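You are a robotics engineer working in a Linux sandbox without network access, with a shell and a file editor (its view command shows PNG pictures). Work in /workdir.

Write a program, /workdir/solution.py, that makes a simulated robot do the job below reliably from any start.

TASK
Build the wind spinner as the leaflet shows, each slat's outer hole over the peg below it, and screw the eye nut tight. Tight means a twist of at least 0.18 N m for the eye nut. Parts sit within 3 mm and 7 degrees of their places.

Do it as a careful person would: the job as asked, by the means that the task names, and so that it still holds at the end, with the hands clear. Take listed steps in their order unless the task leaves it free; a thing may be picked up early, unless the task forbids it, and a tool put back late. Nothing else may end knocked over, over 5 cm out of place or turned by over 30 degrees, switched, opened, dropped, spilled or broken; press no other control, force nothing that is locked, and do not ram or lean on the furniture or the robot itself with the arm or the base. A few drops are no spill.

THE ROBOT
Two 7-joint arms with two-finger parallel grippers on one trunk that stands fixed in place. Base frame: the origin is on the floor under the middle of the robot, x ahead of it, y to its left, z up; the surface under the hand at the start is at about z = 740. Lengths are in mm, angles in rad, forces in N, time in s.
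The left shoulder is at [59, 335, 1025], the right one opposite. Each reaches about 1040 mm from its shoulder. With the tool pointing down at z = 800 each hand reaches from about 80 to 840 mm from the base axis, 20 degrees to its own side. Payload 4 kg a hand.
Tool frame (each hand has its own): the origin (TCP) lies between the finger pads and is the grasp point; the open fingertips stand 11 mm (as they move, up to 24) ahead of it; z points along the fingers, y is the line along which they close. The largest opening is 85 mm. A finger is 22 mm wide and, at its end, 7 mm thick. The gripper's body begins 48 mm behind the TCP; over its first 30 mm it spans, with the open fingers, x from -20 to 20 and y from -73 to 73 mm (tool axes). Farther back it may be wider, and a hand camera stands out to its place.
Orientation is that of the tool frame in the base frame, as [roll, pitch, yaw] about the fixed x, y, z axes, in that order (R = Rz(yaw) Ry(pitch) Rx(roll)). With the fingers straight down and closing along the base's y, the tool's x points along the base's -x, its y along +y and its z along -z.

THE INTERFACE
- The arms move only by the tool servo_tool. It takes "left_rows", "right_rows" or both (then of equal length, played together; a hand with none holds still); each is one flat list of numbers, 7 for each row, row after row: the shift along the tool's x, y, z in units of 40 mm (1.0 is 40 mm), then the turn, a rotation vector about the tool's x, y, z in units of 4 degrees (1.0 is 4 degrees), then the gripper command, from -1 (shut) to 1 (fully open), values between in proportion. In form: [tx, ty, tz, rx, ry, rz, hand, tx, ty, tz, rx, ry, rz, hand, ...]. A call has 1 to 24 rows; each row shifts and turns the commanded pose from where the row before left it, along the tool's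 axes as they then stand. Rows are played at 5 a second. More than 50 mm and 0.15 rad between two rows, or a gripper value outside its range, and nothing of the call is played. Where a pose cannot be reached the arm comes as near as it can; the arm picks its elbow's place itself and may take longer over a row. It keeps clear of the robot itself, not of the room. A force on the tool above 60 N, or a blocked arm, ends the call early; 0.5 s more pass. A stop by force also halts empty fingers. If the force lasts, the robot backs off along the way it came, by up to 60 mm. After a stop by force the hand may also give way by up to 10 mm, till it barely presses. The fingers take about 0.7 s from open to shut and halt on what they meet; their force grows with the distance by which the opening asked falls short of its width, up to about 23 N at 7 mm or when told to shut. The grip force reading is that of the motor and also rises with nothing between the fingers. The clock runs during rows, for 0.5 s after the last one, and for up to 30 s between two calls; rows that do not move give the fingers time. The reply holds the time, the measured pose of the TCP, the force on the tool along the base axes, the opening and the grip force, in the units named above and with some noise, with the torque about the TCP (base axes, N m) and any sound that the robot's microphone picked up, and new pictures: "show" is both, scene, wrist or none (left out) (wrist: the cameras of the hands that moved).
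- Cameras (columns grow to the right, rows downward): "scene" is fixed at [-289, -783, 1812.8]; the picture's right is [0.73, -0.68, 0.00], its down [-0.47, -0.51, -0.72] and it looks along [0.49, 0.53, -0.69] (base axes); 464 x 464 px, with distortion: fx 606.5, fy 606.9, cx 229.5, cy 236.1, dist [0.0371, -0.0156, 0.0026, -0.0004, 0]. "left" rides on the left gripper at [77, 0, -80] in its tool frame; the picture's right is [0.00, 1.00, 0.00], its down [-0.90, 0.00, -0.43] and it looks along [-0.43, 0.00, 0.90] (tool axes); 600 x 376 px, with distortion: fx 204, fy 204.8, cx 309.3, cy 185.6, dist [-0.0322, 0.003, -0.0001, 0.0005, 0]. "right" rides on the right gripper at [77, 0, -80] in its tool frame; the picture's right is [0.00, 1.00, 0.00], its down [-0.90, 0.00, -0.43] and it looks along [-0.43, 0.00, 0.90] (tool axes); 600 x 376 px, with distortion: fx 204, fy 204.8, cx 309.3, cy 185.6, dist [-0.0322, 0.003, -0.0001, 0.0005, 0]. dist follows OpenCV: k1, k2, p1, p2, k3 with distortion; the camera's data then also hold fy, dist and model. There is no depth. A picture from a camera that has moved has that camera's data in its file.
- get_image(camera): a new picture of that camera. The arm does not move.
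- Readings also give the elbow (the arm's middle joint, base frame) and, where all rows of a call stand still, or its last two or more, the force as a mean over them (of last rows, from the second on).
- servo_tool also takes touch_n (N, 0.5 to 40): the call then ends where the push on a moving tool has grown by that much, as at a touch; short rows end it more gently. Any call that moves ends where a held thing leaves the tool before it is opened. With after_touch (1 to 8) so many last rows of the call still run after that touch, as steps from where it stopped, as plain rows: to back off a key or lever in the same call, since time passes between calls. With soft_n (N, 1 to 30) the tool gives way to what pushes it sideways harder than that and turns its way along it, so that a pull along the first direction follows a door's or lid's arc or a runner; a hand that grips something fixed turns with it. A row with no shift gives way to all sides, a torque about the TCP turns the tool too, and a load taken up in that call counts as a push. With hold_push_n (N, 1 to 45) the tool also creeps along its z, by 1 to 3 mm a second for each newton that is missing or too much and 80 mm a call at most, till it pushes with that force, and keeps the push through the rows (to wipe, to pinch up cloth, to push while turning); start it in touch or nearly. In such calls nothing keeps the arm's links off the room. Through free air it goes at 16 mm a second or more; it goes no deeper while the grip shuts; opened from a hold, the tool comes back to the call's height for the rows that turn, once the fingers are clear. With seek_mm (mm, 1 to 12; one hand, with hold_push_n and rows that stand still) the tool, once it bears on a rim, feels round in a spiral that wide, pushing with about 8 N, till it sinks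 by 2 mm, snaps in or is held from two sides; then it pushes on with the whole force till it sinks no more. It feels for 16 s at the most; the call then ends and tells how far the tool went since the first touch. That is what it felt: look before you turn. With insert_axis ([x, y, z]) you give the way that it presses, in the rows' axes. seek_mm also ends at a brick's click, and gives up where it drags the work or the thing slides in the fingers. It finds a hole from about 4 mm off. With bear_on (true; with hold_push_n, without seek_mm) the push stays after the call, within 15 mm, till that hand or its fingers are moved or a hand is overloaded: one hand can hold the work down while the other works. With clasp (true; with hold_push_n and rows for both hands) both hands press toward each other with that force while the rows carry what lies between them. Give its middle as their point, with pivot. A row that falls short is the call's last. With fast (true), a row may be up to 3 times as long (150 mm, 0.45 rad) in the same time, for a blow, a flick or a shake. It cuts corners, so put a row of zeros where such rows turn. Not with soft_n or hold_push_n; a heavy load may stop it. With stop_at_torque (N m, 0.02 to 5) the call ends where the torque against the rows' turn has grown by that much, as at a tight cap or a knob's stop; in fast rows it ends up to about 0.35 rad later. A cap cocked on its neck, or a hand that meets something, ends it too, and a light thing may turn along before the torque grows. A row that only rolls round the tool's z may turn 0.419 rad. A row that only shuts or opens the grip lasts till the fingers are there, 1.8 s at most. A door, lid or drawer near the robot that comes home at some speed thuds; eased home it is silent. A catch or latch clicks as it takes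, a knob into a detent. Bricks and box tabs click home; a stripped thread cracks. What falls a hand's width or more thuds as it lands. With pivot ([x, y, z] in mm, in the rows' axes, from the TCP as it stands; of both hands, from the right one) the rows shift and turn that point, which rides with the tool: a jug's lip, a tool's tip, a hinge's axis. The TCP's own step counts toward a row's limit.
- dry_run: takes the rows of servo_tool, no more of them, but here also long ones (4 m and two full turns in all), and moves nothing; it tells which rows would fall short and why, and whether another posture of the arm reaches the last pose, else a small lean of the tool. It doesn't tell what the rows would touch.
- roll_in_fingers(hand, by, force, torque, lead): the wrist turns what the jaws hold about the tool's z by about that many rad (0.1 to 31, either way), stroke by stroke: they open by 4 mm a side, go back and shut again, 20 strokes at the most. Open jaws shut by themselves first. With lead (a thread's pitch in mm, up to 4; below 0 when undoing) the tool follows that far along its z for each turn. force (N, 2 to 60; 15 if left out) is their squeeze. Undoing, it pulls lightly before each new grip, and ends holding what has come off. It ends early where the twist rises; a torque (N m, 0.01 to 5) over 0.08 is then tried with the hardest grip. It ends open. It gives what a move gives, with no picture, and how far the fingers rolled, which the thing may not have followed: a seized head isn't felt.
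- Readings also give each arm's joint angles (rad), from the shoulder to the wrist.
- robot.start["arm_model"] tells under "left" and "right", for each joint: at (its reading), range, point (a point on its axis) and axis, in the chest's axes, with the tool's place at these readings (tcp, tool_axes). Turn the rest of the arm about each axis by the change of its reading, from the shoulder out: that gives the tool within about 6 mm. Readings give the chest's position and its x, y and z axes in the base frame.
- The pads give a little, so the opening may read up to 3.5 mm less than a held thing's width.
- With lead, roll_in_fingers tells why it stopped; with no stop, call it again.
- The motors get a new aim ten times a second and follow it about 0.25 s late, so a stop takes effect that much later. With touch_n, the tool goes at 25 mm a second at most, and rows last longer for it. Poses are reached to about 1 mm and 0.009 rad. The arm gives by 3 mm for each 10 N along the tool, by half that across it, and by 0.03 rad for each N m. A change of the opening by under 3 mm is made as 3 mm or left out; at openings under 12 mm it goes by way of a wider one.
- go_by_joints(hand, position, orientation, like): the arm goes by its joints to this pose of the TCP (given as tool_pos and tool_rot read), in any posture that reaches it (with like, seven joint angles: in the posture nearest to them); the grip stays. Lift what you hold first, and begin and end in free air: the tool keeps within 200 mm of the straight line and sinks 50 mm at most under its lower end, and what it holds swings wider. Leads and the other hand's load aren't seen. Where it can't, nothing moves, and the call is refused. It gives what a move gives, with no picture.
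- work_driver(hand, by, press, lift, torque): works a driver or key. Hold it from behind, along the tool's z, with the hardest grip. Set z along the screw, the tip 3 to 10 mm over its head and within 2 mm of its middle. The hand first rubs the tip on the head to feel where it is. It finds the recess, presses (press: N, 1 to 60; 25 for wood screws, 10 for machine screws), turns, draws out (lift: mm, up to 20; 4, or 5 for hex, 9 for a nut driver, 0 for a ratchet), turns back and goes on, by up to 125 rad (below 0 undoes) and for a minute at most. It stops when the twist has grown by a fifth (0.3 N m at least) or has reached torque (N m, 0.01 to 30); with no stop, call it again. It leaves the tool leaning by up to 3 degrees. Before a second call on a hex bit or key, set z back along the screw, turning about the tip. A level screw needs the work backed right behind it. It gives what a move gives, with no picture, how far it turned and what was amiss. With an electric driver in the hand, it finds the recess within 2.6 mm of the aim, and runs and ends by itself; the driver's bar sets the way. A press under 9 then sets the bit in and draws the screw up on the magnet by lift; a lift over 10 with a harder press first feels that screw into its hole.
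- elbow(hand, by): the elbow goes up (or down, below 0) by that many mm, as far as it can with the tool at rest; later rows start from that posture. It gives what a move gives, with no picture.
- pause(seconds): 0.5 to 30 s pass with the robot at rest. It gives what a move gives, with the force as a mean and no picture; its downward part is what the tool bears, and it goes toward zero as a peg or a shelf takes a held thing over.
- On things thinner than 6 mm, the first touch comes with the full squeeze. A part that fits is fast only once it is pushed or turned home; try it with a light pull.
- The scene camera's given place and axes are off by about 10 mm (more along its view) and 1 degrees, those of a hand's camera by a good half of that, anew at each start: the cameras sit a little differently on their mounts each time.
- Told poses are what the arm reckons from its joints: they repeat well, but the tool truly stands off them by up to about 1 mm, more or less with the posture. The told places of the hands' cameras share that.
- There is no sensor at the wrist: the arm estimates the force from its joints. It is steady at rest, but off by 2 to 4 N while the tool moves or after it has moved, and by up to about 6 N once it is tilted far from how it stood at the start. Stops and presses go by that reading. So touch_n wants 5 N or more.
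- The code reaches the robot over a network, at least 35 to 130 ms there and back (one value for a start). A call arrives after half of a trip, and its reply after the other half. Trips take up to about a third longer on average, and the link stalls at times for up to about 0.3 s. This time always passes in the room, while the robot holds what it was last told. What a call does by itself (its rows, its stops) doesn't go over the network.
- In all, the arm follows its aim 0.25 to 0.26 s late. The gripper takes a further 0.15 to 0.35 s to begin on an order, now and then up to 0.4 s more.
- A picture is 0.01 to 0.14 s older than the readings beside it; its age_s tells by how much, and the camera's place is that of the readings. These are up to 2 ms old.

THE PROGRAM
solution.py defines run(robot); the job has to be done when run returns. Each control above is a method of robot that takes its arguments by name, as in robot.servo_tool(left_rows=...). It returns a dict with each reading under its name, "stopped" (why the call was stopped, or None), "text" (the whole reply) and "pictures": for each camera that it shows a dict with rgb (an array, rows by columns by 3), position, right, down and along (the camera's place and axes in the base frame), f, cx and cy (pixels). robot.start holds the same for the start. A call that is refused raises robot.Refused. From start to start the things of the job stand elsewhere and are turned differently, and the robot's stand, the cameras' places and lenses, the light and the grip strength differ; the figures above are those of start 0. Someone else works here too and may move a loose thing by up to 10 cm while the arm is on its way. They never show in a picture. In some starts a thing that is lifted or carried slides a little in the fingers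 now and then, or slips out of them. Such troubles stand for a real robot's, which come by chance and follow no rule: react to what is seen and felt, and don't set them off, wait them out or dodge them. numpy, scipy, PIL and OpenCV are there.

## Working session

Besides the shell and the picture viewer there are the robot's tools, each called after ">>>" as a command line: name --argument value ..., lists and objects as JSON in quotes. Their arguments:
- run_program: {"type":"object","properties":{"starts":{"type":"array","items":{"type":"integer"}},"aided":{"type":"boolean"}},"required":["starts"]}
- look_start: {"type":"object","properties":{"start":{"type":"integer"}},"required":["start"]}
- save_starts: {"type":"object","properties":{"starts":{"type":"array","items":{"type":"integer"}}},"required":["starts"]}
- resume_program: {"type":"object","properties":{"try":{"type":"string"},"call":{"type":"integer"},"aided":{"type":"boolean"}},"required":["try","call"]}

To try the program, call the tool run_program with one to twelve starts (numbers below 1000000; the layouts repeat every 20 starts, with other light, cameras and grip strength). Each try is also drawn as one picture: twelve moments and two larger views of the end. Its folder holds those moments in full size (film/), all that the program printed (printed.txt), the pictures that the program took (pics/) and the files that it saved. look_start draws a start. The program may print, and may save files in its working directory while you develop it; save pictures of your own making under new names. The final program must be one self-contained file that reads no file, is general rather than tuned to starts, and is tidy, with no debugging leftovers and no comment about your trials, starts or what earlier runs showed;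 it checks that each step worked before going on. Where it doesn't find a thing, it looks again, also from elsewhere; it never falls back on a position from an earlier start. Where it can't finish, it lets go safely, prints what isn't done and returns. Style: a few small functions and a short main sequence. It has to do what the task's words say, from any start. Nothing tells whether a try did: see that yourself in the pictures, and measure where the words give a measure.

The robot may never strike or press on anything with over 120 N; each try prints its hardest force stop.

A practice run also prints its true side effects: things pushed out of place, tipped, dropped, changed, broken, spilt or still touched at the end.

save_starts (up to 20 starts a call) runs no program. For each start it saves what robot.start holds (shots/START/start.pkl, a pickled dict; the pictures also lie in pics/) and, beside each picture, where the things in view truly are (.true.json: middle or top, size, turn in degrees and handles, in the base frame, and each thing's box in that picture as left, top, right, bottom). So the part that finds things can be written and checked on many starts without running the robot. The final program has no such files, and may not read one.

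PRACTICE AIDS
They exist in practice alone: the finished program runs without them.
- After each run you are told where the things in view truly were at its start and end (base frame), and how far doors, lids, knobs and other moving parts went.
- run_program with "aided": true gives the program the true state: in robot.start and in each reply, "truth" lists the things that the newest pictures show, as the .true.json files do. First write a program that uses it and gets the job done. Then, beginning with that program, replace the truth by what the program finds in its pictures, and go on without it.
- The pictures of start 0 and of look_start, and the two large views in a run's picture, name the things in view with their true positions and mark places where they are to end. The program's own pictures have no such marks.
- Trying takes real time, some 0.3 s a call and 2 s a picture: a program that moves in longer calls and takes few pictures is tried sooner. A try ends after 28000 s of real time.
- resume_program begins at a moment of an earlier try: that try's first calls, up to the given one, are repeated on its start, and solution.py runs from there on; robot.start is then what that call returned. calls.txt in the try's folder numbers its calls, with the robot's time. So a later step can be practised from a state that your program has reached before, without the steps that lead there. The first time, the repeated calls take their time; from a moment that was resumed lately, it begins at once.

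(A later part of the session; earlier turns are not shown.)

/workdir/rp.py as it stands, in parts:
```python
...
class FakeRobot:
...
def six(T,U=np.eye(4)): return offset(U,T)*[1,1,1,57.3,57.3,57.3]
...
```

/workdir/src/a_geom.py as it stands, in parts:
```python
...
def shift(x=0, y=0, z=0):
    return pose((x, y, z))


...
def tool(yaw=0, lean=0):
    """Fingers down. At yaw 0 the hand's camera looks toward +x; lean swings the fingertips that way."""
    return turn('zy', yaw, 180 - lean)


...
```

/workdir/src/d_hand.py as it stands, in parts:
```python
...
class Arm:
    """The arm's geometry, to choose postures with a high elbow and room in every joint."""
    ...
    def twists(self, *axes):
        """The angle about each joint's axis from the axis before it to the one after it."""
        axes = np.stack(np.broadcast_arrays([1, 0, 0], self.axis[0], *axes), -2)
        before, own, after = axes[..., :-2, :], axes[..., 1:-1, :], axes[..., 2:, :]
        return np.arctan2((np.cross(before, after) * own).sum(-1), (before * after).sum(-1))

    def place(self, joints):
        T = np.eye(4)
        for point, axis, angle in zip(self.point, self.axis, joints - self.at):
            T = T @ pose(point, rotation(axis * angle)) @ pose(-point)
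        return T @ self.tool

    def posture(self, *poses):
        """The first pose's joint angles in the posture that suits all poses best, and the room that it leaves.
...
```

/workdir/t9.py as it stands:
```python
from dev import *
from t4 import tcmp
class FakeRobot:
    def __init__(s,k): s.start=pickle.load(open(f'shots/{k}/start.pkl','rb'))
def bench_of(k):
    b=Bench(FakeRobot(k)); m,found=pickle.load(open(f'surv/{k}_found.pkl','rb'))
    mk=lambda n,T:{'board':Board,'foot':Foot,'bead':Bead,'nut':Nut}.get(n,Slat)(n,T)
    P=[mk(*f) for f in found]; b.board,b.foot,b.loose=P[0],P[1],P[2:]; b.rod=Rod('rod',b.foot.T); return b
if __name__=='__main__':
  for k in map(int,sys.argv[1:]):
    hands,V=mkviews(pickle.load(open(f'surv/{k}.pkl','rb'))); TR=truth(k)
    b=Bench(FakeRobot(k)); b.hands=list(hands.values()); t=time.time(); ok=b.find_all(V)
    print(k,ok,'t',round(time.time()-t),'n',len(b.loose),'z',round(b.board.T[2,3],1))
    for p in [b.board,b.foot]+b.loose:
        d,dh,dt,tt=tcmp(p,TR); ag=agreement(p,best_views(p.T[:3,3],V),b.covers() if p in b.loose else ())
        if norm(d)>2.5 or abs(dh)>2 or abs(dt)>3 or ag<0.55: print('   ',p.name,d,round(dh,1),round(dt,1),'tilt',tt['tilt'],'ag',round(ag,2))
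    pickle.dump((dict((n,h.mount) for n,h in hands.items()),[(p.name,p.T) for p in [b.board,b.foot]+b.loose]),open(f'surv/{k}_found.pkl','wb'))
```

```bash
cd /workdir && cat src/h_act.py src/i_main.py dbg.py mk.sh x_nonut.py rp.py par.sh t10.py dev.py
```

```text
# ---------------------------------------------------------------- handling the parts

# shifts to try, one after the other, when a hole does not meet the rod at once
PROBES = [(0, 0), (1.4, 0), (-1.4, 0), (0, 1.4), (0, -1.4), (2.8, 0), (-2.8, 0), (1.6, 2), (-1.6, 2), (1.6, -2), (-1.6, -2)]


def come_to(bench, way, *path):
    hand, at = way.hand, way.T @ way.grasp.pose
    bench.park(bench.other(hand))
    if not bench.travel(hand, way.entry, at, at @ shift(z=-HOVER), way.lift):
        raise Mishap(f'the {hand.name} hand found no way')
    hand.must_go(*path)


def pick(bench, part, way):
    """Looks at the part from near, takes it and lifts it."""
    hand, grasp = way.hand, way.grasp
    hand.gap = 85
    come_to(bench, way, part.T @ grasp.pose @ shift(z=-HOVER))
    views, covers = [hand.look()], bench.covers()
    seen = best_fit([part.at(part.T)], views, covers, COARSE[2:] + FINE, (4, 4, 0.5, 0.5, 0.5, 4))
    if seen and part.name in LENGTH:
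        orient(seen, views)
    way = seen and has_colour(seen, views, covers) and access(bench, hand, part, seen.T, grasp)
    if not way or norm(offset(part.T, seen.T)[3:]) > 0.5:
        raise Mishap(f'the {part.name} part is not where it was')
    part.T, at = seen.T, seen.T @ grasp.pose
    hand.set_gap(way.opening)
    hand.must_go(at @ shift(z=-30))
    hand.must_go(at, stride=5, touch_n=10)
    hand.take(part, grasp)
    hand.must_go(way.lift, touch_n=15)
    hand.must_go(way.entry)
    bench.loose.remove(part)


def let_go(hand, way):
    """Opens the fingers and draws back to where the hand sees the part."""
    hand.release(way.opening)
    hand.must_go(hand.aim @ shift(z=-HOVER))
    hand.set_gap(85)
    return hand.look()


def lay_down(bench, hand, ways):
    part = hand.load
    for way in itertools.islice(ways, 4):
        at = way.T @ inv(hand.grip)
        come_to(bench, way, way.lift)
        hand.go(raised(at, -4), stride=3, touch_n=7)
        if hand.pose[2, 3] < at[2, 3] + 6:
            part.T = way.T
            bench.loose.append(part)
            view = let_go(hand, way)
            hand.must_go(way.entry)
            if not best_fit([part], [view], bench.covers(), COARSE + FINE, (6, 6, 0.01, 0.01, 0.01, 6)):
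                raise Mishap(f'the {part.name} part did not stay as it was laid down')
            return
        hand.must_go(way.lift, way.entry)
    raise Halt(f'there is no room to lay the {part.name} part down')


def hand_over(bench, giver):
    part, taker = giver.load, bench.other(giver)
    giver.look()
    T, grasp = meeting(bench, giver, part, Grasp(inv(giver.grip), giver.width)) or (None, None)
    if not (grasp and bench.travel(giver, T @ inv(giver.grip))):
        raise Mishap('the hands cannot meet')
    giver.look()
    at = giver.pose @ giver.grip @ grasp.pose
    taker.set_gap(grasp.width + 16)
    if not bench.travel(taker, at @ shift(z=-HOVER - 40), at):
        raise Mishap('the hands cannot meet')
    taker.must_go(at @ shift(z=-35))
    taker.must_go(at, stride=5, touch_n=10)
    taker.take(part, grasp)
    giver.release(giver.width + 16)
    giver.must_go(giver.aim @ shift(z=-HOVER - 40))
    return taker


def rearrange(bench, part):
    """Takes the part up anyhow and lays it down upright in a free place."""
    way = any_pick(bench, part)
    if not way:
        raise Mishap(f'no hand can get at the {part.name} part')
    pick(bench, part, way)
    hand = way.hand if from_above(way.grasp) else hand_over(bench, way.hand)
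    bench.park(bench.other(hand))
    hand.look()
    lay_down(bench, hand, free_places(bench, hand))


def sight_rod(bench, hand):
    """Looks at the rod from both sides. Gives the way to the load's place on it."""
    way = seat_access(bench, hand, hand.load, Grasp(inv(hand.grip), hand.width))
    if not (way and bench.travel(hand, way.lift @ shift(y=70), way.lift, way.T @ way.grasp.pose)):
        raise Mishap('the hand cannot bring the part to the rod')
    views = [hand.look()]
    hand.must_go(way.lift @ shift(y=-70))
    views.append(hand.look())
    if not bench.follow(views):
        raise Mishap('the spinner is not where it was')
    seat = bench.planned()[0].T if hand.load.name in LENGTH else pose(bench.planned()[0].T[:3, 3], way.T[:3, :3])
    way = access(bench, hand, hand.load, raised(seat, 1.5), Grasp(inv(hand.grip), hand.width))
    if not way or abs(way.T[:2, 3] - (way.T @ way.grasp.pose @ shift(z=tip_reach(hand.width)))[:2, 3]).max() > 12:
        raise Mishap('the part has moved too far in the fingers')
    return way._replace(T=seat)


def height_over(hand, T):
    return (hand.pose @ hand.grip)[2, 3] - T[2, 3]


def slip_on_rod(bench, hand, seat):
    """Feels the middle hole onto the rod. Gives the seat as it was felt."""
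    for probe in PROBES:
        top = bench.over_rod(seat @ shift(*probe), 0)
        hand.must_go(raised(top, 5) @ inv(hand.grip))
        hand.go(raised(top, -8) @ inv(hand.grip), stride=2, touch_n=10)
        if height_over(hand, top) < -5:
            return seat @ shift(*probe)
        hand.must_go(raised(top, 5) @ inv(hand.grip))
    raise Mishap('the hole does not meet the rod')


def set_down(hand, seat):
    """Guides the load down the rod, and turns it a little either way till it sinks over the peg."""
    for twist in (0, 2, -2, 4, -4, 0):
        at = seat @ turn('z', twist) @ inv(hand.grip)
        hand.go(raised(at, min(PEG_HIGH + 3, height_over(hand, seat) + 4)), touch_n=12)
        hand.go(raised(at, -3), stride=2, touch_n=12)
        if not hand.holds() or height_over(hand, seat) < 2.8:
            return
    raise Mishap('the part does not sink to its place')


def put_on_rod(bench, hand):
    way = sight_rod(bench, hand)
    set_down(hand, slip_on_rod(bench, hand, way.T))
    found = bench.inspect([let_go(hand, way)])
    hand.must_go(way.entry)
    if not found:
        raise Mishap('the part is not on the rod')


def in_the_way(bench, part):
    """Whether no hand could get at the part any more once the next slat is on."""
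    later = grown(boxes_of(bench.stack + bench.planned()[:1]), 6)
    near = norm(part.T[:2, 3] - bench.rod.T[:2, 3]) < 260
    return near and not any(direct_picks(bench, part, part.T, later)) and not any_pick(bench, part, later)


def next_step(bench):
    name = bench.needed()[0]
    part = min((part for part in bench.loose if part.name == name), key=lambda part: norm((part.T - bench.rod.T)[:2, 3]))
    for other in bench.loose:
        if other is not part and in_the_way(bench, other) and any_pick(bench, other):
            return rearrange(bench, other)
    way = best(direct_picks(bench, part, part.T))
    if not way:
        return rearrange(bench, part)
    pick(bench, part, way)
    put_on_rod(bench, way.hand)


# ---------------------------------------------------------------- the job

def free_hands(bench):
    """Lays down what a hand still holds, and lifts both hands clear."""
    for hand in bench.hands:
        if hand.holds() and bench.on_rod(hand.pose @ hand.grip):
            hand.go(bench.over_rod(hand.pose @ hand.grip, 25) @ inv(hand.grip))
        elif not hand.holds() and hand.aim[2, 3] < CRUISE - 5:
            hand.set_gap(max(hand.gap, 40))
            hand.go(hand.aim @ shift(z=-HOVER))
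    for hand in bench.hands:
        if hand.holds():
            lay_down(bench, hand, free_places(bench, hand))


def build(bench):
    """Works step by step; after a mishap it empties the hands and looks at everything again."""
    for _ in range(MISHAPS):
        try:
            free_hands(bench)
            bench.survey()
            while bench.needed():
                next_step(bench)
            return
        except Mishap as mishap:
            print(f'Trying again: {mishap}.')
    raise Halt('too much went wrong')


MISHAPS = 12


def run(robot):
    bench = Bench(robot)
    try:
        build(bench)
    except Halt as halt:
        print(f'Stopped: {halt}. Not done: {", ".join(bench.needed())}.')
    for hand in bench.hands:
        bench.park(hand)


# ======== development only
import pickle, time, traceback
np.set_printoptions(suppress=True,linewidth=220,precision=2)
LOG=[]; B=[None]; T0=time.time()
def six(T,U=np.eye(4)): return offset(U,T)*[1,1,1,57.3,57.3,57.3]
def desc(p): return f"{p.name} {p.T[:3,3]} h{heading(p.T[:,0]):.1f} t{tilt(p.T):.1f}"
def say(*a):
    n=NC[0]; t=max(h.reading['time'] for h in B[0].hands) if B[0] else 0
    print(f'[{n} {t:.0f}s r{time.time()-T0:.0f}]',*a,flush=True)
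NC=[0]
def state(h): return f"{h.name[0]} p{h.pose[:3,3]} F{h.read('wrist_force')} M{h.read('moment')} op{h.read('opening')} gf{h.read('grip_force')} {h.reading['stopped'] or ''}"
class Counted:
    def __init__(s,r): s.r=r; s.start=r.start; s.Refused=r.Refused
    def __getattr__(s,n):
        f=getattr(s.r,n)
        def g(**k):
            NC[0]+=1
            try: out=f(**k)
            except s.r.Refused as e: say('REFUSED',n,e); raise
            if out.get('stopped') and 'touch' not in str(out['stopped']): say('  stopped:',n,out['stopped'])
            if 'sound' in out.get('text','').lower() or 'thud' in out.get('text','').lower() or 'crack' in out.get('text','').lower(): say('  TEXT',[l for l in out['text'].split('\n') if any(w in l.lower() for w in('sound','thud','crack'))])
            return out
        return g
def wrap_fn(owner,name,after=None,before=None):
    f=owner[name] if isinstance(owner,dict) else getattr(owner,name)
    def g(*a,**k):
        c=before(*a,**k) if before else None
        r=f(*a,**k)
        if after: after(r,c,*a,**k)
        return r
    owner.__setitem__(name,g) if isinstance(owner,dict) else setattr(owner,name,g)
G=globals()
_look=Hand.look
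def look(s):
    g=s.grip if s.load else None
    try: v=_look(s)
    finally:
        d=dict(s.reading['pictures'][s.name]); d.update(hand=s.name,tool=s.pose,opening=float(s.read('opening')),mount=s.mount,call=NC[0],load=s.load and s.load.name,grip=s.grip,grey=s.grey); LOG.append(d)
    if g is not None:
        v2=View(s.reading['pictures'][s.name],s)
        say('   look',len(LOG)-1,'inhand',six(inv(g)@s.grip),'ag',round(agreement(s.load.at(v.tool@s.grip),[v2]),2))
    return v
Hand.look=look
def snap(b,tag=''):
    pickle.dump(dict(hands=[dict(aim=h.aim,gap=h.gap,mount=h.mount,grey=h.grey,ground=h.ground,load=h.load and (h.load.name,h.load.T),grip=h.grip,width=h.width) for h in b.hands],
        board=b.board.T,foot=b.foot.T,rod=b.rod.T,loose=[(p.name,p.T) for p in b.loose],stack=[(p.name,p.T) for p in b.stack]),open(f'snap_{NC[0]}.pkl','wb'))
wrap_fn(Bench,'__init__',lambda r,c,s,robot:B.__setitem__(0,s))
wrap_fn(Bench,'survey',lambda r,c,s:say('survey',len(s.loose),'of',len(s.needed()),desc(s.foot),[desc(p) for p in s.loose if tilt(p.T)>1 or p.T[2,3]<750]))
wrap_fn(G,'next_step',None,lambda b:(say('== step',len(b.stack),b.needed()[0]),snap(b)))
wrap_fn(G,'pick',lambda r,c,b,p,w:say('  picked; hover fix',six(inv(c)@p.T),state(w.hand)),lambda b,p,w:(say('  pick',desc(p),w.hand.name,f'lean {180-tilt(w.grasp.pose):.0f} w{w.grasp.width} op{w.opening} r{w.rating:.1f}'),p.T)[1])
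wrap_fn(Bench,'follow',lambda r,c,s,v:say('   follow',r,'rod moved',(s.rod.T-c[0])[:2,3],'rod-top',(s.rod.T-(s.stack or [s.foot])[-1].T)[:2,3],'turn',round(wrap(heading(s.foot.T[:,0])-c[1]),1)),lambda s,v:(s.rod.T,heading(s.foot.T[:,0])))
wrap_fn(G,'slip_on_rod',lambda r,c,b,h,seat:say('   on rod; probe',(inv(seat)@r)[:2,3],state(h)))
wrap_fn(G,'set_down',lambda r,c,h,seat:say('   set down; calls',NC[0]-c,'height',h.load and round(height_over(h,seat),1),state(h)),lambda h,s:NC[0])
wrap_fn(Bench,'inspect',lambda r,c,s,v:say('   inspect',r,len(s.stack)>c[0] and six(inv(c[1])@s.stack[-1].T)),lambda s,v:(len(s.stack),s.planned()[0].T))
wrap_fn(G,'hand_over',lambda r,c,b,g:say('  handed over',state(r)),lambda b,g:say('  hand over'))
wrap_fn(G,'lay_down',lambda r,c,b,h,w:say('  laid',desc(b.loose[-1])),lambda b,h,w:say('  lay down'))
_run=run
def run(robot):
    try: _run(Counted(robot))
    except Exception: traceback.print_exc(); print(traceback.format_exc())
    finally: pickle.dump(LOG,open('log.pkl','wb'))
#!/bin/bash
cat src/[a-y]_*.py dbg.py "$@" > solution.py && python -c "import ast;ast.parse(open('solution.py').read())" && wc -l solution.py
_ns=next_step
def next_step(b):
    if b.needed()==['nut'] and best(direct_picks(b,b.loose[0],b.loose[0].T)): snap(b); say('ready for nut'); raise Halt('nut')
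    _ns(b)
from dev import *
class FakeRobot:
    def __init__(s,k): s.start=pickle.load(open(f'/workdir/shots/{k%20}/start.pkl','rb'))
def restore(b,S):
    for h,d in zip(b.hands,S['hands']):
        for k,v in d.items(): setattr(h,k,v)
        if h.load: h.load=new_part(*h.load)
    b.board,b.foot,b.rod=Board('board',S['board']),Foot('foot',S['foot']),Rod('rod',S['rod'])
    b.loose=[new_part(*p) for p in S['loose']]; b.stack=[new_part(*p) for p in S['stack']]
    return b
def rundir(n): return glob.glob(f'/workdir/runs/{n:03d}_start{CUR[0]}*')[0]
def bench_at(d,call):
    k=int(d.split('start')[1].split('_')[0].split('/')[0]); return restore(Bench(FakeRobot(k)),pickle.load(open(f'{d}/snap_{call}.pkl','rb')))
def logs(d): return pickle.load(open(f'{d}/log.pkl','rb'))
def view_of(L,i):
    d=L[i]; h=FakeHand(d['hand']); h.mount=d['mount']; h.grey=d['grey']; h.pose=d['tool']; h.opening=d['opening']; return View(d,h)
def six(T,U=np.eye(4)): return offset(U,T)*[1,1,1,57.3,57.3,57.3]
def sheet(ims,cols=2):
    ims=list(ims); ims+=[ims[0]*0]*(-len(ims)%cols)
    cv2.imwrite('/workdir/my/z.png',np.vstack([np.hstack(ims[i:i+cols]) for i in range(0,len(ims),cols)]))
#!/bin/bash
OMP_NUM_THREADS=1 python $1 0 1 2 3 4 5 6 7 8 9 > my/o1.txt 2>&1 &
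OMP_NUM_THREADS=1 python $1 10 11 12 13 14 15 16 17 18 19 > my/o2.txt 2>&1
wait; cat my/o1.txt my/o2.txt | sed 's/np.float64//g'
from t9 import *
def gd(g):
    tip=g.pose@shift(z=tip_reach(g.width)); return f'w{g.width:.0f} tip{tip[:3,3].round()} z{g.pose[:3,2].round(1)}'
def sim_rearr(b,p):
    w=any_pick(b,p)
    if not w: return f'<<{p.name} IMPOSSIBLE>> '
    o=f'<{p.name} t{tilt(p.T):.0f} {w.hand.name[0]} r{w.rating:.1f} {gd(w.grasp)} sp{w.opening-w.grasp.width:.0f}'
    h,g=w.hand,w.grasp
    if not from_above(g):
        T,g=meeting(b,h,p,g); h=b.other(h); o+=f' -> {gd(g)}'
    h.load,h.grip,h.width=p,inv(g.pose),g.width
    pl=next(free_places(b,h),None); h.load=None
    if not pl: return o+' NO PLACE>> '
    p.T=pl.T; return o+f' to {p.T[:2,3].round()} r{pl.rating:.1f}> '
for k in map(int,sys.argv[1:]):
    b=bench_of(k); out=f'{k}: '; t=time.time()
    for name in ORDER+['nut']:
        p=min((p for p in b.loose if p.name==name),key=lambda p:norm(p.T[:2,3]-b.rod.T[:2,3]))
        for o in b.loose:
            if o is not p and in_the_way(b,o) and any_pick(b,o): out+='\n      early '+sim_rearr(b,o)
        w=best(direct_picks(b,p,p.T))
        if not w: out+='\n      '+sim_rearr(b,p); w=best(direct_picks(b,p,p.T))
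        if w: out+=f'{name[0]}{w.hand.name[0].upper()}{180-tilt(w.grasp.pose):.0f}'+(f'({w.opening-w.grasp.width:.0f})' if w.opening-w.grasp.width<15.9 else '')+' '
        else: out+=f'{name}-FAIL '
        p.T=b.planned()[0].T; b.loose.remove(p); b.stack.append(p)
    print(out,'t',round(time.time()-t),flush=True)
import pickle,json,glob,sys,time
exec(''.join(open(f).read() for f in sorted(glob.glob('/workdir/src/[a-y]_*.py'))))
np.set_printoptions(suppress=True,linewidth=200,precision=2)
class FakeHand:
    def __init__(s,name): s.name=name; s.mount=np.eye(4); s.grey=np.array([95.,95,95]); s.ground=grid(range(300, 580, 8), range(-330, 330, 8), TABLE_Z + 15); s.side=1 if name=='left' else -1; s.shoulder=np.array([59,335*s.side,1025])
    def read(s,w): return s.opening
def mkviews(ds,hands=None):
    hands=hands or {n:FakeHand(n) for n in ('left','right')}
    out=[]
    for d in ds:
        h=hands[d['hand']]; h.pose=d['tool']; h.opening=d['opening']; out.append(View(d,h))
    return hands,out
def truth(s):
    th={}
    for c in ['scene','left','right']:
        for t in json.load(open(f'/workdir/shots/{s%20}/pics/000_{c}.true.json'))['things']: th.setdefault((t['name'],tuple(t['centre'])),t)
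    return list(th.values())
def draw(v,parts,S=2,crop=None,covers=()):
    im=cv2.resize((255*np.clip(v.rgb/2.6,0,1)**0.8).astype(np.uint8)[:,:,::-1],None,fx=S,fy=S,interpolation=cv2.INTER_CUBIC)
    for part in parts:
        P,sl,miss=measure(part,v,2,covers)
        if len(P)==0: continue
        for p,m in zip(v.pixels(P),miss):
            cv2.circle(im,(int((p[0]+.5)*S*16-8),int((p[1]+.5)*S*16-8)),14,(255,255,255) if abs(m)<0.8 else (255,0,255),-1,cv2.LINE_AA,4)
    if crop is not None: im=im[crop[1]*S:crop[3]*S,crop[0]*S:crop[2]*S]
    return im
def desc(p): return f"{p.name:7s} {p.T[:3,3]} head {heading(p.T[:,0]):7.1f} tilt {tilt(p.T):6.1f}"
def mdesc(h): return offset(np.eye(4),h.mount)*[1,1,1,57.3,57.3,57.3]
```

```bash
cd /workdir && sed -i 's/axes = np.stack(np.broadcast_arrays(\[1, 0, 0\], self.axis\[0\], \*axes), -2)/axes = unit(np.stack(np.broadcast_arrays([1, 0, 0], self.axis[0], *axes), -2))/' src/d_hand.py && cat > t13.py <<'E'
from rp import *
for k in (0,17,5):
    r=FakeRobot(k)
    for n in ('left','right'):
        a=Arm(r.start,n); s=1 if n=='left' else -1
        for T in (shift(450,s*200,900)@tool(30),shift(400,s*100,800)@tool(170,30),shift(500,s*300,1000)@tool(-100,-30)):
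            q,room=a.posture(T)
            print(k,n,q,round(room,2),six(a.place(q),T))
E
OMP_NUM_THREADS=1 python t13.py
```

```text
0 left [ 0.32  0.41 -0.    1.85 -0.    0.88  2.3 ] 1.0 [-0.63 -1.2   0.03 -0.    0.    0.  ]
0 left [ 0.48  0.9  -0.    1.44 -0.16  1.31 -0.23] 1.0 [-0.67 -1.09  0.07 -0.    0.    0.  ]
0 left [ 0.42  0.42 -0.    1.62  0.53  1.28 -2.01] 1.0 [-0.73 -1.01 -0.08 -0.    0.    0.  ]
0 right [ 1.07  0.69  1.18  1.85 -0.72  1.11 -2.24] 1.0 [10.52  5.11 -7.54 -0.    0.    0.01]
0 right [ 0.39  0.86  0.    1.53 -0.29  1.21 -0.4 ] 1.0 [-0.67  1.25  0.11  0.    0.    0.  ]
0 right [-0.29  0.37  0.    1.69 -0.56  1.2   1.92] 1.0 [ 0.36  1.2   0.07 -0.   -0.    0.01]
17 left [ 0.32  0.41  0.    1.85 -0.    0.88  2.3 ] 1.0 [-0.49 -1.27 -0.02  0.01 -0.   -0.  ]
17 left [ 0.48  0.9   0.    1.44 -0.16  1.31 -0.23] 1.0 [-0.61 -1.19  0.02  0.01 -0.   -0.  ]
17 left [ 0.42  0.42  0.    1.62  0.53  1.28 -2.01] 1.0 [-0.62 -1.08 -0.17  0.01 -0.   -0.  ]
17 right [ 1.07  0.69  1.18  1.85 -0.71  1.11 -2.24] 1.0 [10.45  4.94 -7.48  0.   -0.    0.  ]
17 right [ 0.39  0.86  0.    1.53 -0.29  1.21 -0.4 ] 1.0 [-0.4   1.32  0.03  0.   -0.   -0.  ]
17 right [-0.29  0.37  0.    1.69 -0.56  1.2   1.92] 1.0 [ 0.44  1.33  0.17  0.   -0.    0.  ]
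5 left [ 0.32  0.41 -0.    1.85 -0.    0.88  2.3 ] 1.0 [-0.45 -1.3   0.03 -0.   -0.   -0.  ]
5 left [ 0.48  0.9  -0.    1.44 -0.16  1.31 -0.23] 1.0 [-0.64 -1.11  0.07 -0.    0.   -0.  ]
5 left [ 0.42  0.42 -0.    1.62  0.53  1.28 -2.01] 1.0 [-0.69 -1.1  -0.12 -0.   -0.   -0.  ]
5 right [ 1.07  0.69  1.18  1.85 -0.71  1.11 -2.24] 1.0 [10.49  4.97 -7.46  0.   -0.01 -0.  ]
5 right [ 0.39  0.86 -0.    1.53 -0.29  1.21 -0.4 ] 1.0 [-0.41  1.19  0.04  0.   -0.   -0.  ]
5 right [-0.29  0.37 -0.    1.69 -0.56  1.2   1.92] 1.0 [ 0.47  1.22  0.18  0.   -0.   -0.  ]
```

```bash
cd /workdir && time ./par.sh t10.py; ./mk.sh x_nonut.py
```

```text
0: bR30 gL30 yL30 
      early <nut t104 l r4.6 w24 tip[-0. -8.  4.] z[-0.  -0.9  0.3] sp16 -> w6 tip[ 0.  0. 23.] z[-0.  0. -1.] to [ 468. -200.] r5.4> oL30 rL30 rR20 oR20 yR20 gR30 bL20 bL0 nR0  t 4
1: bR30 gR30 yR30 oL30 rR30 rL30 oR20 yL0 gL0 
      <blue t0 l r4.4 w80 tip[0. 0. 2.] z[ 0. -0. -1.] sp5 to [435. 209.] r4.0> bL0 bL0 
      <nut t104 l r5.1 w24 tip[-0. -8.  4.] z[-0.  -0.9  0.3] sp16 -> w6 tip[ 0.  0. 23.] z[-0.  0. -1.] to [ 435. -231.] r5.5> nR0  t 5
2: bR30(10) gR30 yL30 oL30 rR30 rL30 oR30 yR20 gL0 
      <blue t157 l r4.4 w80 tip[ 0.  3. 10.] z[0.  0.6 0.8] sp5 -> w28 tip[20. -0.  8.] z[ 0.5 -0.  -0.9] to [ 445. -228.] r5.3> bR0 bL0 
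      <nut t104 l r5.2 w24 tip[-0. -8.  4.] z[-0.  -0.9  0.3] sp16 -> w6 tip[ 0.  0. 23.] z[-0.  0. -1.] to [ 445. -228.] r5.5> nR0  t 4
3: bL30 gL30 
      <yellow t0 l r5.6 w28 tip[0. 0. 2.] z[ 0.  0. -1.] sp16 to [425. 352.] r5.4> yL30 oL30 
      <red t0 l r5.9 w28 tip[70. -0.  8.] z[ 0.5 -0.  -0.9] sp16 to [385. 352.] r5.0> rL20 rL30 oL20 yR20 gL0 bL0 bL0 
      <nut t132 r r4.6 w24 tip[-0. -8.  4.] z[-0.  -0.9  0.3] sp16 -> w6 tip[ 0.  0. 23.] z[-0.  0. -1.] to [465. 272.] r4.7> nL0(6)  t 6
4: bL30 
      early <nut t107 l r4.9 w24 tip[-0. -8.  4.] z[-0.  -0.9  0.3] sp16 -> w6 tip[ 0.  0. 23.] z[-0.  0. -1.] to [ 436. -231.] r5.5> gL30 yL30 oL30 rR20 rL20 oR20 yR20 gR20 bR0 bL0 nR0  t 3
5: bR30 gR30 yR30 
      early <nut t106 l r4.1 w24 tip[-0. -8. -1.] z[-0.  -1.  -0.3] sp16 -> w6 tip[ 0.  0. 28.] z[ 0.4 -0.  -0.9] to [ 446. -200.] r5.3> oR30 rL20 rR30 oL30 
      <yellow t0 l r5.7 w6 tip[-23.  -8.  16.] z[-0. -0. -1.] sp16 to [446. 200.] r5.4> yL0 gL0 bL0 bL0 nR0  t 4
6: bR30 gR30 yR30 oR30 
      early <nut t105 r r4.9 w24 tip[-0. -8. -1.] z[-0.  -1.  -0.3] sp16 -> w6 tip[ 0.  0. 28.] z[ 0.4 -0.  -0.9] to [566. 201.] r5.3> rR20 rL30 oL20 yL0 gL0 bL0(6) bL0 nL0  t 3
7: bR30 gR30 yL30 oL30 rL30 rR30 oR20 yR0 gL0 bL0 bL0 
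      <nut t106 r r5.1 w24 tip[-0. -8.  3.] z[-0. -1. -0.] sp16 -> w6 tip[ 0.  0. 23.] z[-0.  0. -1.] to [436. 220.] r5.4> nL0  t 4
8: bR30 gL30 yR30 oL30 
      early <nut t106 l r4.6 w24 tip[-0. -8.  4.] z[-0.  -0.9  0.3] sp16 -> w6 tip[ 0.  0. 23.] z[-0.  0. -1.] to [ 507. -211.] r5.4> rL20 rR30 oR30 yL0 gL0 bL0 bL0 nR0  t 3
9: bL30 gR30 yR30 oL30 rL30 rR30 oR30 yL0 gL0 bR0 bL0 
      <nut t133 r r5.3 w24 tip[-0. -6.  2.] z[-0.  -0.8  0.6] sp16 -> w6 tip[ 0.  0. 23.] z[-0.  0. -1.] to [445. 200.] r5.4> nL0  t 3
10: bR30 gR30 yR30 oR30 rR30 rL20 
      early <nut t107 l r4.9 w24 tip[-0. -8.  3.] z[-0. -1. -0.] sp16 -> w6 tip[ 0.  0. 23.] z[-0.  0. -1.] to [ 435. -209.] r5.4> oL30 yL0 gL0 
      <blue t0 l r4.6 w80 tip[0. 0. 2.] z[ 0.  0. -1.] sp5 to [435. 231.] r4.1> bL0 bL0 nR0  t 5
11: bL30 gL30 yL30 oL30 rL20 
      early <nut t104 l r5.1 w24 tip[-0. -8. -1.] z[-0.  -1.  -0.3] sp16 -> w6 tip[ 0.  0. 28.] z[ 0.4 -0.  -0.9] to [ 383. -303.] r5.5> rR30 oR30 yR20 gL0 bR0 bL0 nR0  t 3
12: bL30 gL30(6) yL30 oL30(10) rL30 rR30 oR30 yR0 gR0 bR0 bL0 
      <nut t105 r r5.1 w24 tip[-0. -8.  4.] z[-0.  -0.9  0.3] sp16 -> w6 tip[ 0.  0. 23.] z[-0.  0. -1.] to [403. 264.] r5.0> nL0  t 4
13: bL30 gL30 yL30 
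      early <red t0 l r5.6 w28 tip[0. 0. 2.] z[-0.  0. -1.] sp16 to [426. 301.] r5.3> oL30 rL30 rR30 oR30 yR20 gR30 bR0 bL0 
      <nut t106 l r5.0 w24 tip[-0. -8.  3.] z[-0. -1.  0.] sp16 -> w6 tip[ 0.  0. 23.] z[-0.  0. -1.] to [ 467. -219.] r5.4> nR0  t 6
14: bR30 gL30 yL30 oL30 rL30 rR30 oR30 yR20 gR20 bL0 bL0 
      <nut t106 l r4.5 w24 tip[-0. -6.  2.] z[-0.  -0.8  0.6] sp16 -> w6 tip[ 0.  0. 23.] z[-0.  0. -1.] to [ 436. -229.] r5.5> nR0  t 5
15: bR30 gR30 yL30 oR30 rR30 rL30 oL20 yR0 gL0 bL0 bL0 
      <nut t132 l r5.0 w24 tip[-0. -6.  2.] z[-0.  -0.8  0.6] sp16 -> w6 tip[ 0.  0. 23.] z[-0.  0. -1.] to [ 465. -230.] r5.5> nR0  t 3
16: bR30 gL30 yR30 oL30 
      early <nut t105 l r4.8 w24 tip[-0. -6.  2.] z[-0.  -0.8  0.6] sp16 -> w6 tip[ 0.  0. 23.] z[-0.  0. -1.] to [ 486. -211.] r5.4> rL20 rR30 oR30 
      <yellow t35 l r6.0 w28 tip[-45.   0.   6.] z[-0.   0.2 -1. ] sp16 to [445. 269.] r5.6> yL20 gR0 
      <blue t18 l r5.8 w28 tip[20. -0.  8.] z[ 0.5 -0.  -0.9] sp16 to [445. 269.] r5.2> bL20 bL0 nR0  t 5
17: bR30 gR30 yL30 oL30 rL30 rR30 oR20 yR20 gL0 bL0 bL0 
      <nut t108 r r5.3 w24 tip[-0. -8.  4.] z[-0.  -0.9  0.3] sp16 -> w6 tip[ 0.  0. 23.] z[-0.  0. -1.] to [466. 224.] r5.4> nL0  t 3
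18: bR30 gL30 yL30 oR30 rL30 rR30 oR30 yR20 gR20 bL0 bL0 
      <nut t107 r r5.5 w24 tip[-0. -8.  4.] z[-0.  -0.9  0.3] sp16 -> w6 tip[ 0.  0. 23.] z[-0.  0. -1.] to [437. 201.] r5.4> nL0  t 3
19: bR30 gR30 yL30 oL30 rR30 rL20 oR30 yR0 
      <green t32 l r5.8 w28 tip[0. 0. 6.] z[-0.   0.2 -1. ] sp16 to [437. 230.] r5.4> gL0 bL0 bL0 
      <nut t104 r r5.2 w24 tip[-0. -8.  4.] z[-0.  -0.9  0.3] sp16 -> w6 tip[ 0.  0. 23.] z[-0.  0. -1.] to [437. 230.] r5.5> nL0  t 4
1479 solution.py
real	0m42.079s
user	1m21.309s
sys	0m0.292s
```

>>> run_program --starts '[0,22]'

```text
start 0: the program ran to its end; ended at 864 s after 400 calls; force stops 0; side effects: none; picture: runs/017_start0/film.png
truly, at the start (base frame, mm): spinner rod middle [387.0, -35.0, 845.0], turned 86.0 degrees; blue slat middle [309.0, 307.0, 765.0], turned 113.0 degrees; green slat middle [266.0, -340.0, 765.0], turned 90.0 degrees; yellow slat middle [326.0, 170.0, 765.0], turned -90.0 degrees; orange slat middle [449.0, -449.0, 765.0], turned -10.0 degrees; red slat middle [386.0, 180.0, 765.0], turned 90.0 degrees; red slat middle [326.0, -340.0, 765.0], turned -90.0 degrees; orange slat middle [270.0, 174.0, 765.0], turned 81.0 degrees; yellow slat middle [506.0, -330.0, 765.0], turned 90.0 degrees; green slat middle [493.0, 251.0, 765.0], turned -48.0 degrees; blue slat middle [386.0, -320.0, 765.0], turned -90.0 degrees; pine bead middle [506.0, 120.0, 764.0], turned -90.0 degrees; eye nut middle [300.0, 26.0, 764.0], turned 140.0 degrees; wind spinner leaflet middle [648.0, -80.0, 873.0], turned -90.0 degrees; grey work board middle [386.0, -80.0, 747.0], turned -90.0 degrees
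truly, at the end (base frame, mm): spinner rod middle [387.0, -35.0, 845.0], turned 85.0 degrees; blue slat middle [387.0, -36.0, 904.0], turned 87.0 degrees; green slat middle [387.0, -36.0, 891.0], turned -113.0 degrees; yellow slat middle [387.0, -35.0, 813.0], turned 126.0 degrees; orange slat middle [387.0, -35.0, 865.0], turned -153.0 degrees; red slat middle [387.0, -35.0, 839.0], turned 166.0 degrees; red slat middle [387.0, -35.0, 852.0], turned 6.0 degrees; orange slat middle [387.0, -35.0, 826.0], turned -34.0 degrees; yellow slat middle [387.0, -36.0, 878.0], turned 46.0 degrees; green slat middle [387.0, -36.0, 800.0], turned -74.0 degrees; blue slat middle [387.0, -35.0, 787.0], turned 86.0 degrees; pine bead middle [388.0, -35.0, 915.0], turned 21.0 degrees; eye nut middle [465.0, -200.0, 777.0], turned -135.0 degrees; scrap tray middle [408.0, 810.0, 752.0], turned -90.0 degrees
 M[-0.22 -0.61  0.33] op27.9 gf22.8 
[339 760s r610]    look 70 inhand [ 2.2   0.36  0.11 -0.4  -0.35 -0.71] ag 0.97
[341 763s r612]    look 71 inhand [-0.39 -0.12  0.12  0.03  0.1   0.06] ag 0.92
[341 763s r612]    follow True rod moved [-0.08  0.02] rod-top [-0.08  0.02] turn 0.0
[343 766s r618]    on rod; probe [-0.  0.] r p[381.5 -48.5 953.5] F[-1.1  0.8  3.2] M[-0.47  0.03 -0.08] op27.9 gf22.7 
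[345 769s r632]    set down; calls 2 height -0.8 r p[381.4 -48.9 907.4] F[-3.   2.6  6. ] M[-0.44 -0.44 -0.31] op27.9 gf22.1 
[349 774s r642]    inspect True [-0.    0.    0.    0.    0.    0.53]
[350 775s r642] == step 9 blue
[350 775s r642]   pick blue [309.33 307.89 754.33] h-67.1 t0.0 left lean 20 w28 op44 r9.6
[360 800s r655]   picked; hover fix [-0.19 -0.25 -0.12 -0.   -0.04  0.04] l p[321.9 276.8 990.6] F[0.  0.  0.2] M[ 0.17  0.05 -0.15] op27.9 gf22.8 
[362 803s r658]    look 74 inhand [-0.2  -0.25 -0.13 -0.18  0.24  0.04] ag 0.95
[364 805s r660]    look 75 inhand [-0.05  0.16  0.32 -0.17  0.02  0.01] ag 0.98
[364 805s r660]    follow True rod moved [ 0.1  -0.49] rod-top [-0.12  0.05] turn -0.1
[366 808s r672]    on rod; probe [-0.  0.] l p[386.6 -44.8 953.2] F[1.4 0.6 1.5] M[0.15 0.33 0.  ] op27.9 gf22.6 
[368 811s r691]    set down; calls 2 height -0.8 l p[386.7 -44.5 920.5] F[-0.9  0.9  4.6] M[ 0.04 -0.03  0.05] op27.9 gf23.0 
[372 815s r700]    inspect True [-0.    0.    0.    0.    0.    0.04]
[373 816s r701] == step 10 bead
[373 816s r702]   pick bead [506.47 120.56 754.33] h0.3 t0.0 left lean 0 w30 op46 r9.5
[382 834s r713]   picked; hover fix [ 0.15  0.11 -0.16  0.04 -0.03 -0.  ] l p[506.5 121.2 989.7] F[ 0.3 -0.4 -0.3] M[ 0.27  0.1  -0.17] op30.1 gf22.7 
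[386 844s r719]    look 78 inhand [ 0.87 -0.16  0.5   0.16 -0.6   0.  ] ag 0.82
[388 846s r721]    look 79 inhand [ 0.12  0.2   0.27 -0.02 -0.1   0.  ] ag 0.84
[388 846s r722]    follow True rod moved [-0.08 -0.38] rod-top [-0.09  0.21] turn 0.0
[390 849s r733]    on rod; probe [-0.  0.] l p[387.1 -35.4 951.1] F[-1.6  1.2  1.3] M[0.21 0.05 0.06] op30.1 gf22.5 
[392 850s r759]   stopped: servo_tool stopped in row 6 (left hand): the force on the tool changed by as much as was asked; the commanded pose now lies on the row's line, as far along as the tool got
[394 854s r800]    set down; calls 4 height -1.0 l p[387.6 -35.6 931.2] F[-0.9  2.6  4.8] M[-0.05  0.17 -0.05] op30.1 gf23.2 
[398 859s r816]    inspect True [ 0. -0.  0.  0.  0.  0.]
[399 859s r816] ready for nut
Stopped: nut. Not done: nut.

start 22: the program ran to its end; ended at 1198 s after 446 calls; force stops 0; side effects: none; picture: runs/017_start22/film.png
truly, at the start (base frame, mm): spinner rod middle [430.0, -29.0, 845.0], turned 142.0 degrees; blue slat middle [456.0, 395.0, 747.0], turned -178.0 degrees; green slat middle [361.0, -248.0, 765.0], turned 145.0 degrees; yellow slat middle [426.0, 220.0, 765.0], turned -90.0 degrees; orange slat middle [546.0, -346.0, 765.0], turned -99.0 degrees; red slat middle [614.0, 380.0, 764.0], turned 94.0 degrees; red slat middle [442.0, -292.0, 765.0], turned -90.0 degrees; orange slat middle [354.0, 256.0, 765.0], turned -84.0 degrees; yellow slat middle [606.0, -280.0, 765.0], turned 90.0 degrees; green slat middle [546.0, 210.0, 765.0], turned -90.0 degrees; blue slat middle [486.0, -270.0, 765.0], turned -90.0 degrees; pine bead middle [606.0, 170.0, 764.0], turned -90.0 degrees; eye nut middle [568.0, 62.0, 764.0], turned 10.0 degrees;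 grey work board middle [486.0, -30.0, 747.0], turned -90.0 degrees; wind spinner leaflet middle [748.0, -30.0, 873.0], turned -90.0 degrees
truly, at the end (base frame, mm): spinner rod middle [430.0, -29.0, 845.0], turned 142.0 degrees; blue slat middle [456.0, 395.0, 747.0], turned -178.0 degrees; green slat middle [430.0, -28.0, 800.0], turned -19.0 degrees; yellow slat middle [430.0, -29.0, 813.0], turned -178.0 degrees; orange slat middle [546.0, -346.0, 765.0], turned -99.0 degrees; red slat middle [614.0, 380.0, 764.0], turned 94.0 degrees; red slat middle [439.0, -290.0, 765.0], turned -89.0 degrees; orange slat middle [354.0, 256.0, 765.0], turned -84.0 degrees; yellow slat middle [606.0, -280.0, 765.0], turned 90.0 degrees; green slat middle [546.0, 210.0, 765.0], turned -90.0 degrees; blue slat middle [430.0, -28.0, 787.0], turned 142.0 degrees; pine bead middle [606.0, 170.0, 764.0], turned -90.0 degrees; eye nut middle [568.0, 62.0, 764.0], turned 10.0 degrees
 777s r400]    follow True rod moved [ 1.4  -0.37] rod-top [0.09 0.14] turn -0.4
[295 780s r403]    on rod; probe [ 0. -0.] r p[420.5 -20.7 952.4] F[ 0.6 -1.8  0.3] M[0.21 0.38 0.16] op28.0 gf23.2 
[297 788s r418]    set down; calls 2 height 0.9 r p[420.5 -20.7 803.9] F[-0.6 -4.7  9.1] M[0.41 0.36 0.26] op28.0 gf23.8 
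[301 793s r423]    inspect True [ 0.   -0.   -0.    0.    0.    0.07]
[302 794s r424] == step 1 green
[302 794s r424]   pick green [ 360.28 -247.23  752.94] h-35.2 t0.0 right lean 30 w28 op44 r9.4
[313 814s r437]   picked; hover fix [-0.6   0.07  0.27 -0.04  0.32 -0.24] r p[ 400.5 -276.   990.8] F[-1.3 -0.1 -1.9] M[ 0.18  0.02 -0.08] op28.0 gf24.0 
[317 824s r447]    look 109 inhand [ 1.3  -0.23  0.2   0.23  0.08 -0.09] ag 0.86
[319 826s r450]    look 110 inhand [ 0.33 -0.04 -0.42  0.02 -0.61  0.07] ag 0.82
[319 826s r450]    follow True rod moved [-0.2   0.04] rod-top [ 0.08 -0.24] turn -0.1
[321 829s r455]    on rod; probe [-0.  0.] r p[418.6 -25.  951.6] F[ 0.3 -0.7  2.7] M[0.06 0.25 0.27] op28.0 gf23.8 
[323 837s r474]    set down; calls 2 height 0.4 r p[418.6 -24.4 816.5] F[ 0.1 -3.5  9.2] M[0.22 0.31 0.23] op28.0 gf23.9 
[327 842s r480]    inspect True [-0.  0.  0.  0.  0. -0.]
[328 843s r481] == step 2 yellow
[328 843s r482]   pick yellow [424.97 221.33 752.94] h90.0 t0.0 left lean 30 w28 op44 r9.1
[338 865s r499]   picked; hover fix [ 1.35 -0.42  0.77  0.   -0.36 -0.15] l p[424.6 172.7 990. ] F[ 0.8 -0.1 -1.2] M[0.48 0.11 0.1 ] op28.0 gf23.7 
[342 871s r505]    look 113 inhand [-2.33  1.19  0.43 -0.31  0.46 -0.1 ] ag 0.93
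[344 873s r508]    look 114 inhand [ 0.29 -0.1  -0.24  0.3   0.05  0.2 ] ag 0.92
[344 873s r508]    follow True rod moved [0.01 0.61] rod-top [ 0.74 -0.57] turn -0.0
[346 876s r511]    on rod; probe [0. 0.] l p[418.2 -28.9 951.9] F[-0.4  0.  -2.3] M[ 0.24 -0.34  0.11] op28.0 gf24.3 
[348 884s r521]    set down; calls 2 height 1.3 l p[418.3 -29.1 830. ] F[-1.9  1.6  6.7] M[ 0.34 -0.23 -0.02] op28.0 gf24.0 
Trying again: the left hand was stopped on its way.
[383 969s r569]    follow False rod moved [0. 0.] rod-top [ 0.74 -0.57] turn 0.0
[415 1097s r631]    follow False rod moved [0. 0.] rod-top [ 0.74 -0.57] turn 0.0
[445 1183s r674]    follow False rod moved [0. 0.] rod-top [ 0.74 -0.57] turn 0.0
[445 1183s r675]    follow False rod moved [0. 0.] rod-top [ 0.74 -0.57] turn 0.0
Stopped: the spinner or the next part (yellow) is not to be seen. Not done: yellow, orange, red, red, orange, yellow, green, blue, bead, nut.
```

```bash
cd /workdir; cut -c1-230 runs/017_start22/printed.txt | grep -v "look .* inhand" | head -70; ls runs/017_start22 runs/017_start22/film; sed -n 345,356p runs/017_start22/calls.txt | cut -c1-300
```

```text
[30 78s r42] survey 12 of 12 foot [429.14 -27.71 752.94] h-37.9 t0.0 ['red [613.28 380.33 751.95] h-85.9 t8.3', 'blue [454.76 392.88 756.14] h1.9 t157.2', 'nut [563.6   84.29 767.45] h8.9 t103.5']
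[30 78s r42] == step 0 blue
[30 78s r43]   pick blue [ 485.42 -269.13  752.94] h90.0 t0.0 right lean 30 w28 op38 r8.7
[38 100s r52]   stopped: servo_tool stopped in row 7 (right hand): the force on the tool changed by as much as was asked; the commanded pose now lies on the row's line, as far along as the tool got
Trying again: the right hand was stopped on its way.
[71 192s r96] survey 12 of 12 foot [429.16 -27.71 752.94] h-37.7 t0.0 ['red [613.14 380.24 752.23] h-86.0 t8.4', 'blue [454.71 392.38 757.01] h2.2 t157.2', 'nut [563.36  84.16 767.42] h11.3 t103.9']
[71 192s r96] == step 0 blue
[71 192s r97]   pick blue [ 485.47 -269.07  752.94] h90.1 t0.0 right lean 30 w28 op38 r8.7
Trying again: the right hand was stopped on its way.
[112 302s r146] survey 12 of 12 foot [429.16 -27.62 752.94] h-37.7 t0.0 ['red [613.33 380.38 751.68] h-86.0 t8.3', 'blue [454.86 392.78 756.37] h2.1 t156.0', 'nut [563.34  84.15 767.65] h10.0 t104.1']
[112 302s r146] == step 0 blue
[112 302s r146]   pick blue [ 485.47 -269.09  752.94] h90.0 t0.0 right lean 30 w28 op38 r8.7
Trying again: the right hand was stopped on its way.
[153 411s r198] survey 12 of 12 foot [429.23 -27.65 752.94] h-37.6 t0.0 ['red [613.44 380.36 751.68] h-86.0 t8.4', 'blue [454.69 392.45 756.85] h2.0 t156.7', 'nut [563.28  84.25 767.67] h10.5 t104.7']
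[153 411s r198] == step 0 blue
[153 411s r199]   pick blue [ 485.39 -269.1   752.94] h90.1 t0.0 right lean 30 w28 op38 r8.7
Trying again: the right hand was stopped on its way.
[194 520s r258] survey 12 of 12 foot [429.19 -27.66 752.94] h-37.9 t0.0 ['red [612.84 379.91 752.68] h-86.1 t8.5', 'blue [454.67 392.42 756.7 ] h2.1 t157.1', 'nut [563.27  84.22 767.42] h10.5 t103.1']
[194 520s r258] == step 0 blue
[194 520s r258]   pick blue [ 485.36 -269.08  752.94] h90.1 t0.0 right lean 30 w28 op38 r8.7
[202 538s r267]   stopped: servo_tool stopped in row 6 (right hand): the force on the tool changed by as much as was asked; the commanded pose now lies on the row's line, as far along as the tool got
Trying again: the right hand was stopped on its way.
[235 630s r315] survey 12 of 12 foot [429.27 -27.72 752.94] h-37.7 t0.0 ['red [613.12 380.12 752.54] h-86.0 t8.5', 'blue [454.82 392.45 756.91] h2.1 t157.6', 'nut [563.49  84.12 767.45] h9.7 t104.3']
[235 630s r315] == step 0 blue
[235 630s r315]   pick blue [ 485.45 -269.16  752.94] h90.1 t0.0 right lean 30 w28 op38 r8.7
[243 649s r323]   stopped: servo_tool stopped in row 6 (right hand): the force on the tool changed by as much as was asked; the commanded pose now lies on the row's line, as far along as the tool got
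Trying again: the right hand was stopped on its way.
[276 740s r371] survey 12 of 12 foot [429.1  -27.69 752.94] h-37.6 t0.0 ['red [613.05 380.16 752.13] h-86.1 t8.5', 'blue [454.79 392.48 756.75] h2.2 t156.8', 'nut [563.64  84.17 767.52] h8.8 t103.9']
[276 740s r371] == step 0 blue
[276 740s r371]   pick blue [ 485.33 -269.07  752.94] h90.0 t0.0 right lean 30 w28 op38 r8.7
[287 763s r386]   picked; hover fix [ 0.77 -0.35  0.07 -0.   -0.07 -0.13] r p[ 484.8 -317.4  990. ] F[ 1.9  1.6 -0.2] M[-0.19  0.26  0.12] op28.0 gf23.7 
[293 777s r400]    follow True rod moved [ 1.4  -0.37] rod-top [0.09 0.14] turn -0.4
[295 780s r403]    on rod; probe [ 0. -0.] r p[420.5 -20.7 952.4] F[ 0.6 -1.8  0.3] M[0.21 0.38 0.16] op28.0 gf23.2 
[297 788s r418]    set down; calls 2 height 0.9 r p[420.5 -20.7 803.9] F[-0.6 -4.7  9.1] M[0.41 0.36 0.26] op28.0 gf23.8 
[301 793s r423]    inspect True [ 0.   -0.   -0.    0.    0.    0.07]
[302 794s r424] == step 1 green
[302 794s r424]   pick green [ 360.28 -247.23  752.94] h-35.2 t0.0 right lean 30 w28 op44 r9.4
[313 814s r437]   picked; hover fix [-0.6   0.07  0.27 -0.04  0.32 -0.24] r p[ 400.5 -276.   990.8] F[-1.3 -0.1 -1.9] M[ 0.18  0.02 -0.08] op28.0 gf24.0 
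[319 826s r450]    follow True rod moved [-0.2   0.04] rod-top [ 0.08 -0.24] turn -0.1
[321 829s r455]    on rod; probe [-0.  0.] r p[418.6 -25.  951.6] F[ 0.3 -0.7  2.7] M[0.06 0.25 0.27] op28.0 gf23.8 
[323 837s r474]    set down; calls 2 height 0.4 r p[418.6 -24.4 816.5] F[ 0.1 -3.5  9.2] M[0.22 0.31 0.23] op28.0 gf23.9 
[327 842s r480]    inspect True [-0.  0.  0.  0.  0. -0.]
[328 843s r481] == step 2 yellow
[328 843s r482]   pick yellow [424.97 221.33 752.94] h90.0 t0.0 left lean 30 w28 op44 r9.1
[338 865s r499]   picked; hover fix [ 1.35 -0.42  0.77  0.   -0.36 -0.15] l p[424.6 172.7 990. ] F[ 0.8 -0.1 -1.2] M[0.48 0.11 0.1 ] op28.0 gf23.7 
[344 873s r508]    follow True rod moved [0.01 0.61] rod-top [ 0.74 -0.57] turn -0.0
[346 876s r511]    on rod; probe [0. 0.] l p[418.2 -28.9 951.9] F[-0.4  0.  -2.3] M[ 0.24 -0.34  0.11] op28.0 gf24.3 
[348 884s r521]    set down; calls 2 height 1.3 l p[418.3 -29.1 830. ] F[-1.9  1.6  6.7] M[ 0.34 -0.23 -0.02] op28.0 gf24.0 
Trying again: the left hand was stopped on its way.
[383 969s r569]    follow False rod moved [0. 0.] rod-top [ 0.74 -0.57] turn 0.0
[415 1097s r631]    follow False rod moved [0. 0.] rod-top [ 0.74 -0.57] turn 0.0
[445 1183s r674]    follow False rod moved [0. 0.] rod-top [ 0.74 -0.57] turn 0.0
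[445 1183s r675]    follow False rod moved [0. 0.] rod-top [ 0.74 -0.57] turn 0.0
Stopped: the spinner or the next part (yellow) is not to be seen. Not done: yellow, orange, red, red, orange, yellow, green, blue, bead, nut.
runs/017_start22:
calls.txt
film
film.png
log.pkl
pics
printed.txt
snap_112.pkl
snap_153.pkl
snap_194.pkl
snap_235.pkl
snap_276.pkl
snap_30.pkl
snap_302.pkl
snap_328.pkl
snap_71.pkl
solution.py

runs/017_start22/film:
00_0s.png
01_52s.png
02_90s.png
03_138s.png
04_204s.png
05_256s.png
06_377s.png
07_473s.png
08_666s.png
09_937s.png
10_1057s.png
11_1198s.png
345 874.4 s servo_tool
346 876.4 s servo_tool
347 881.5 s servo_tool
348 883.5 s servo_tool
349 885.1 s servo_tool
350 886.3 s servo_tool
351 887.1 s servo_tool
352 888.1 s servo_tool
353 889.9 s servo_tool
354 895.3 s go_by_joints
355 896.3 s servo_tool
356 897.1 s servo_tool
```

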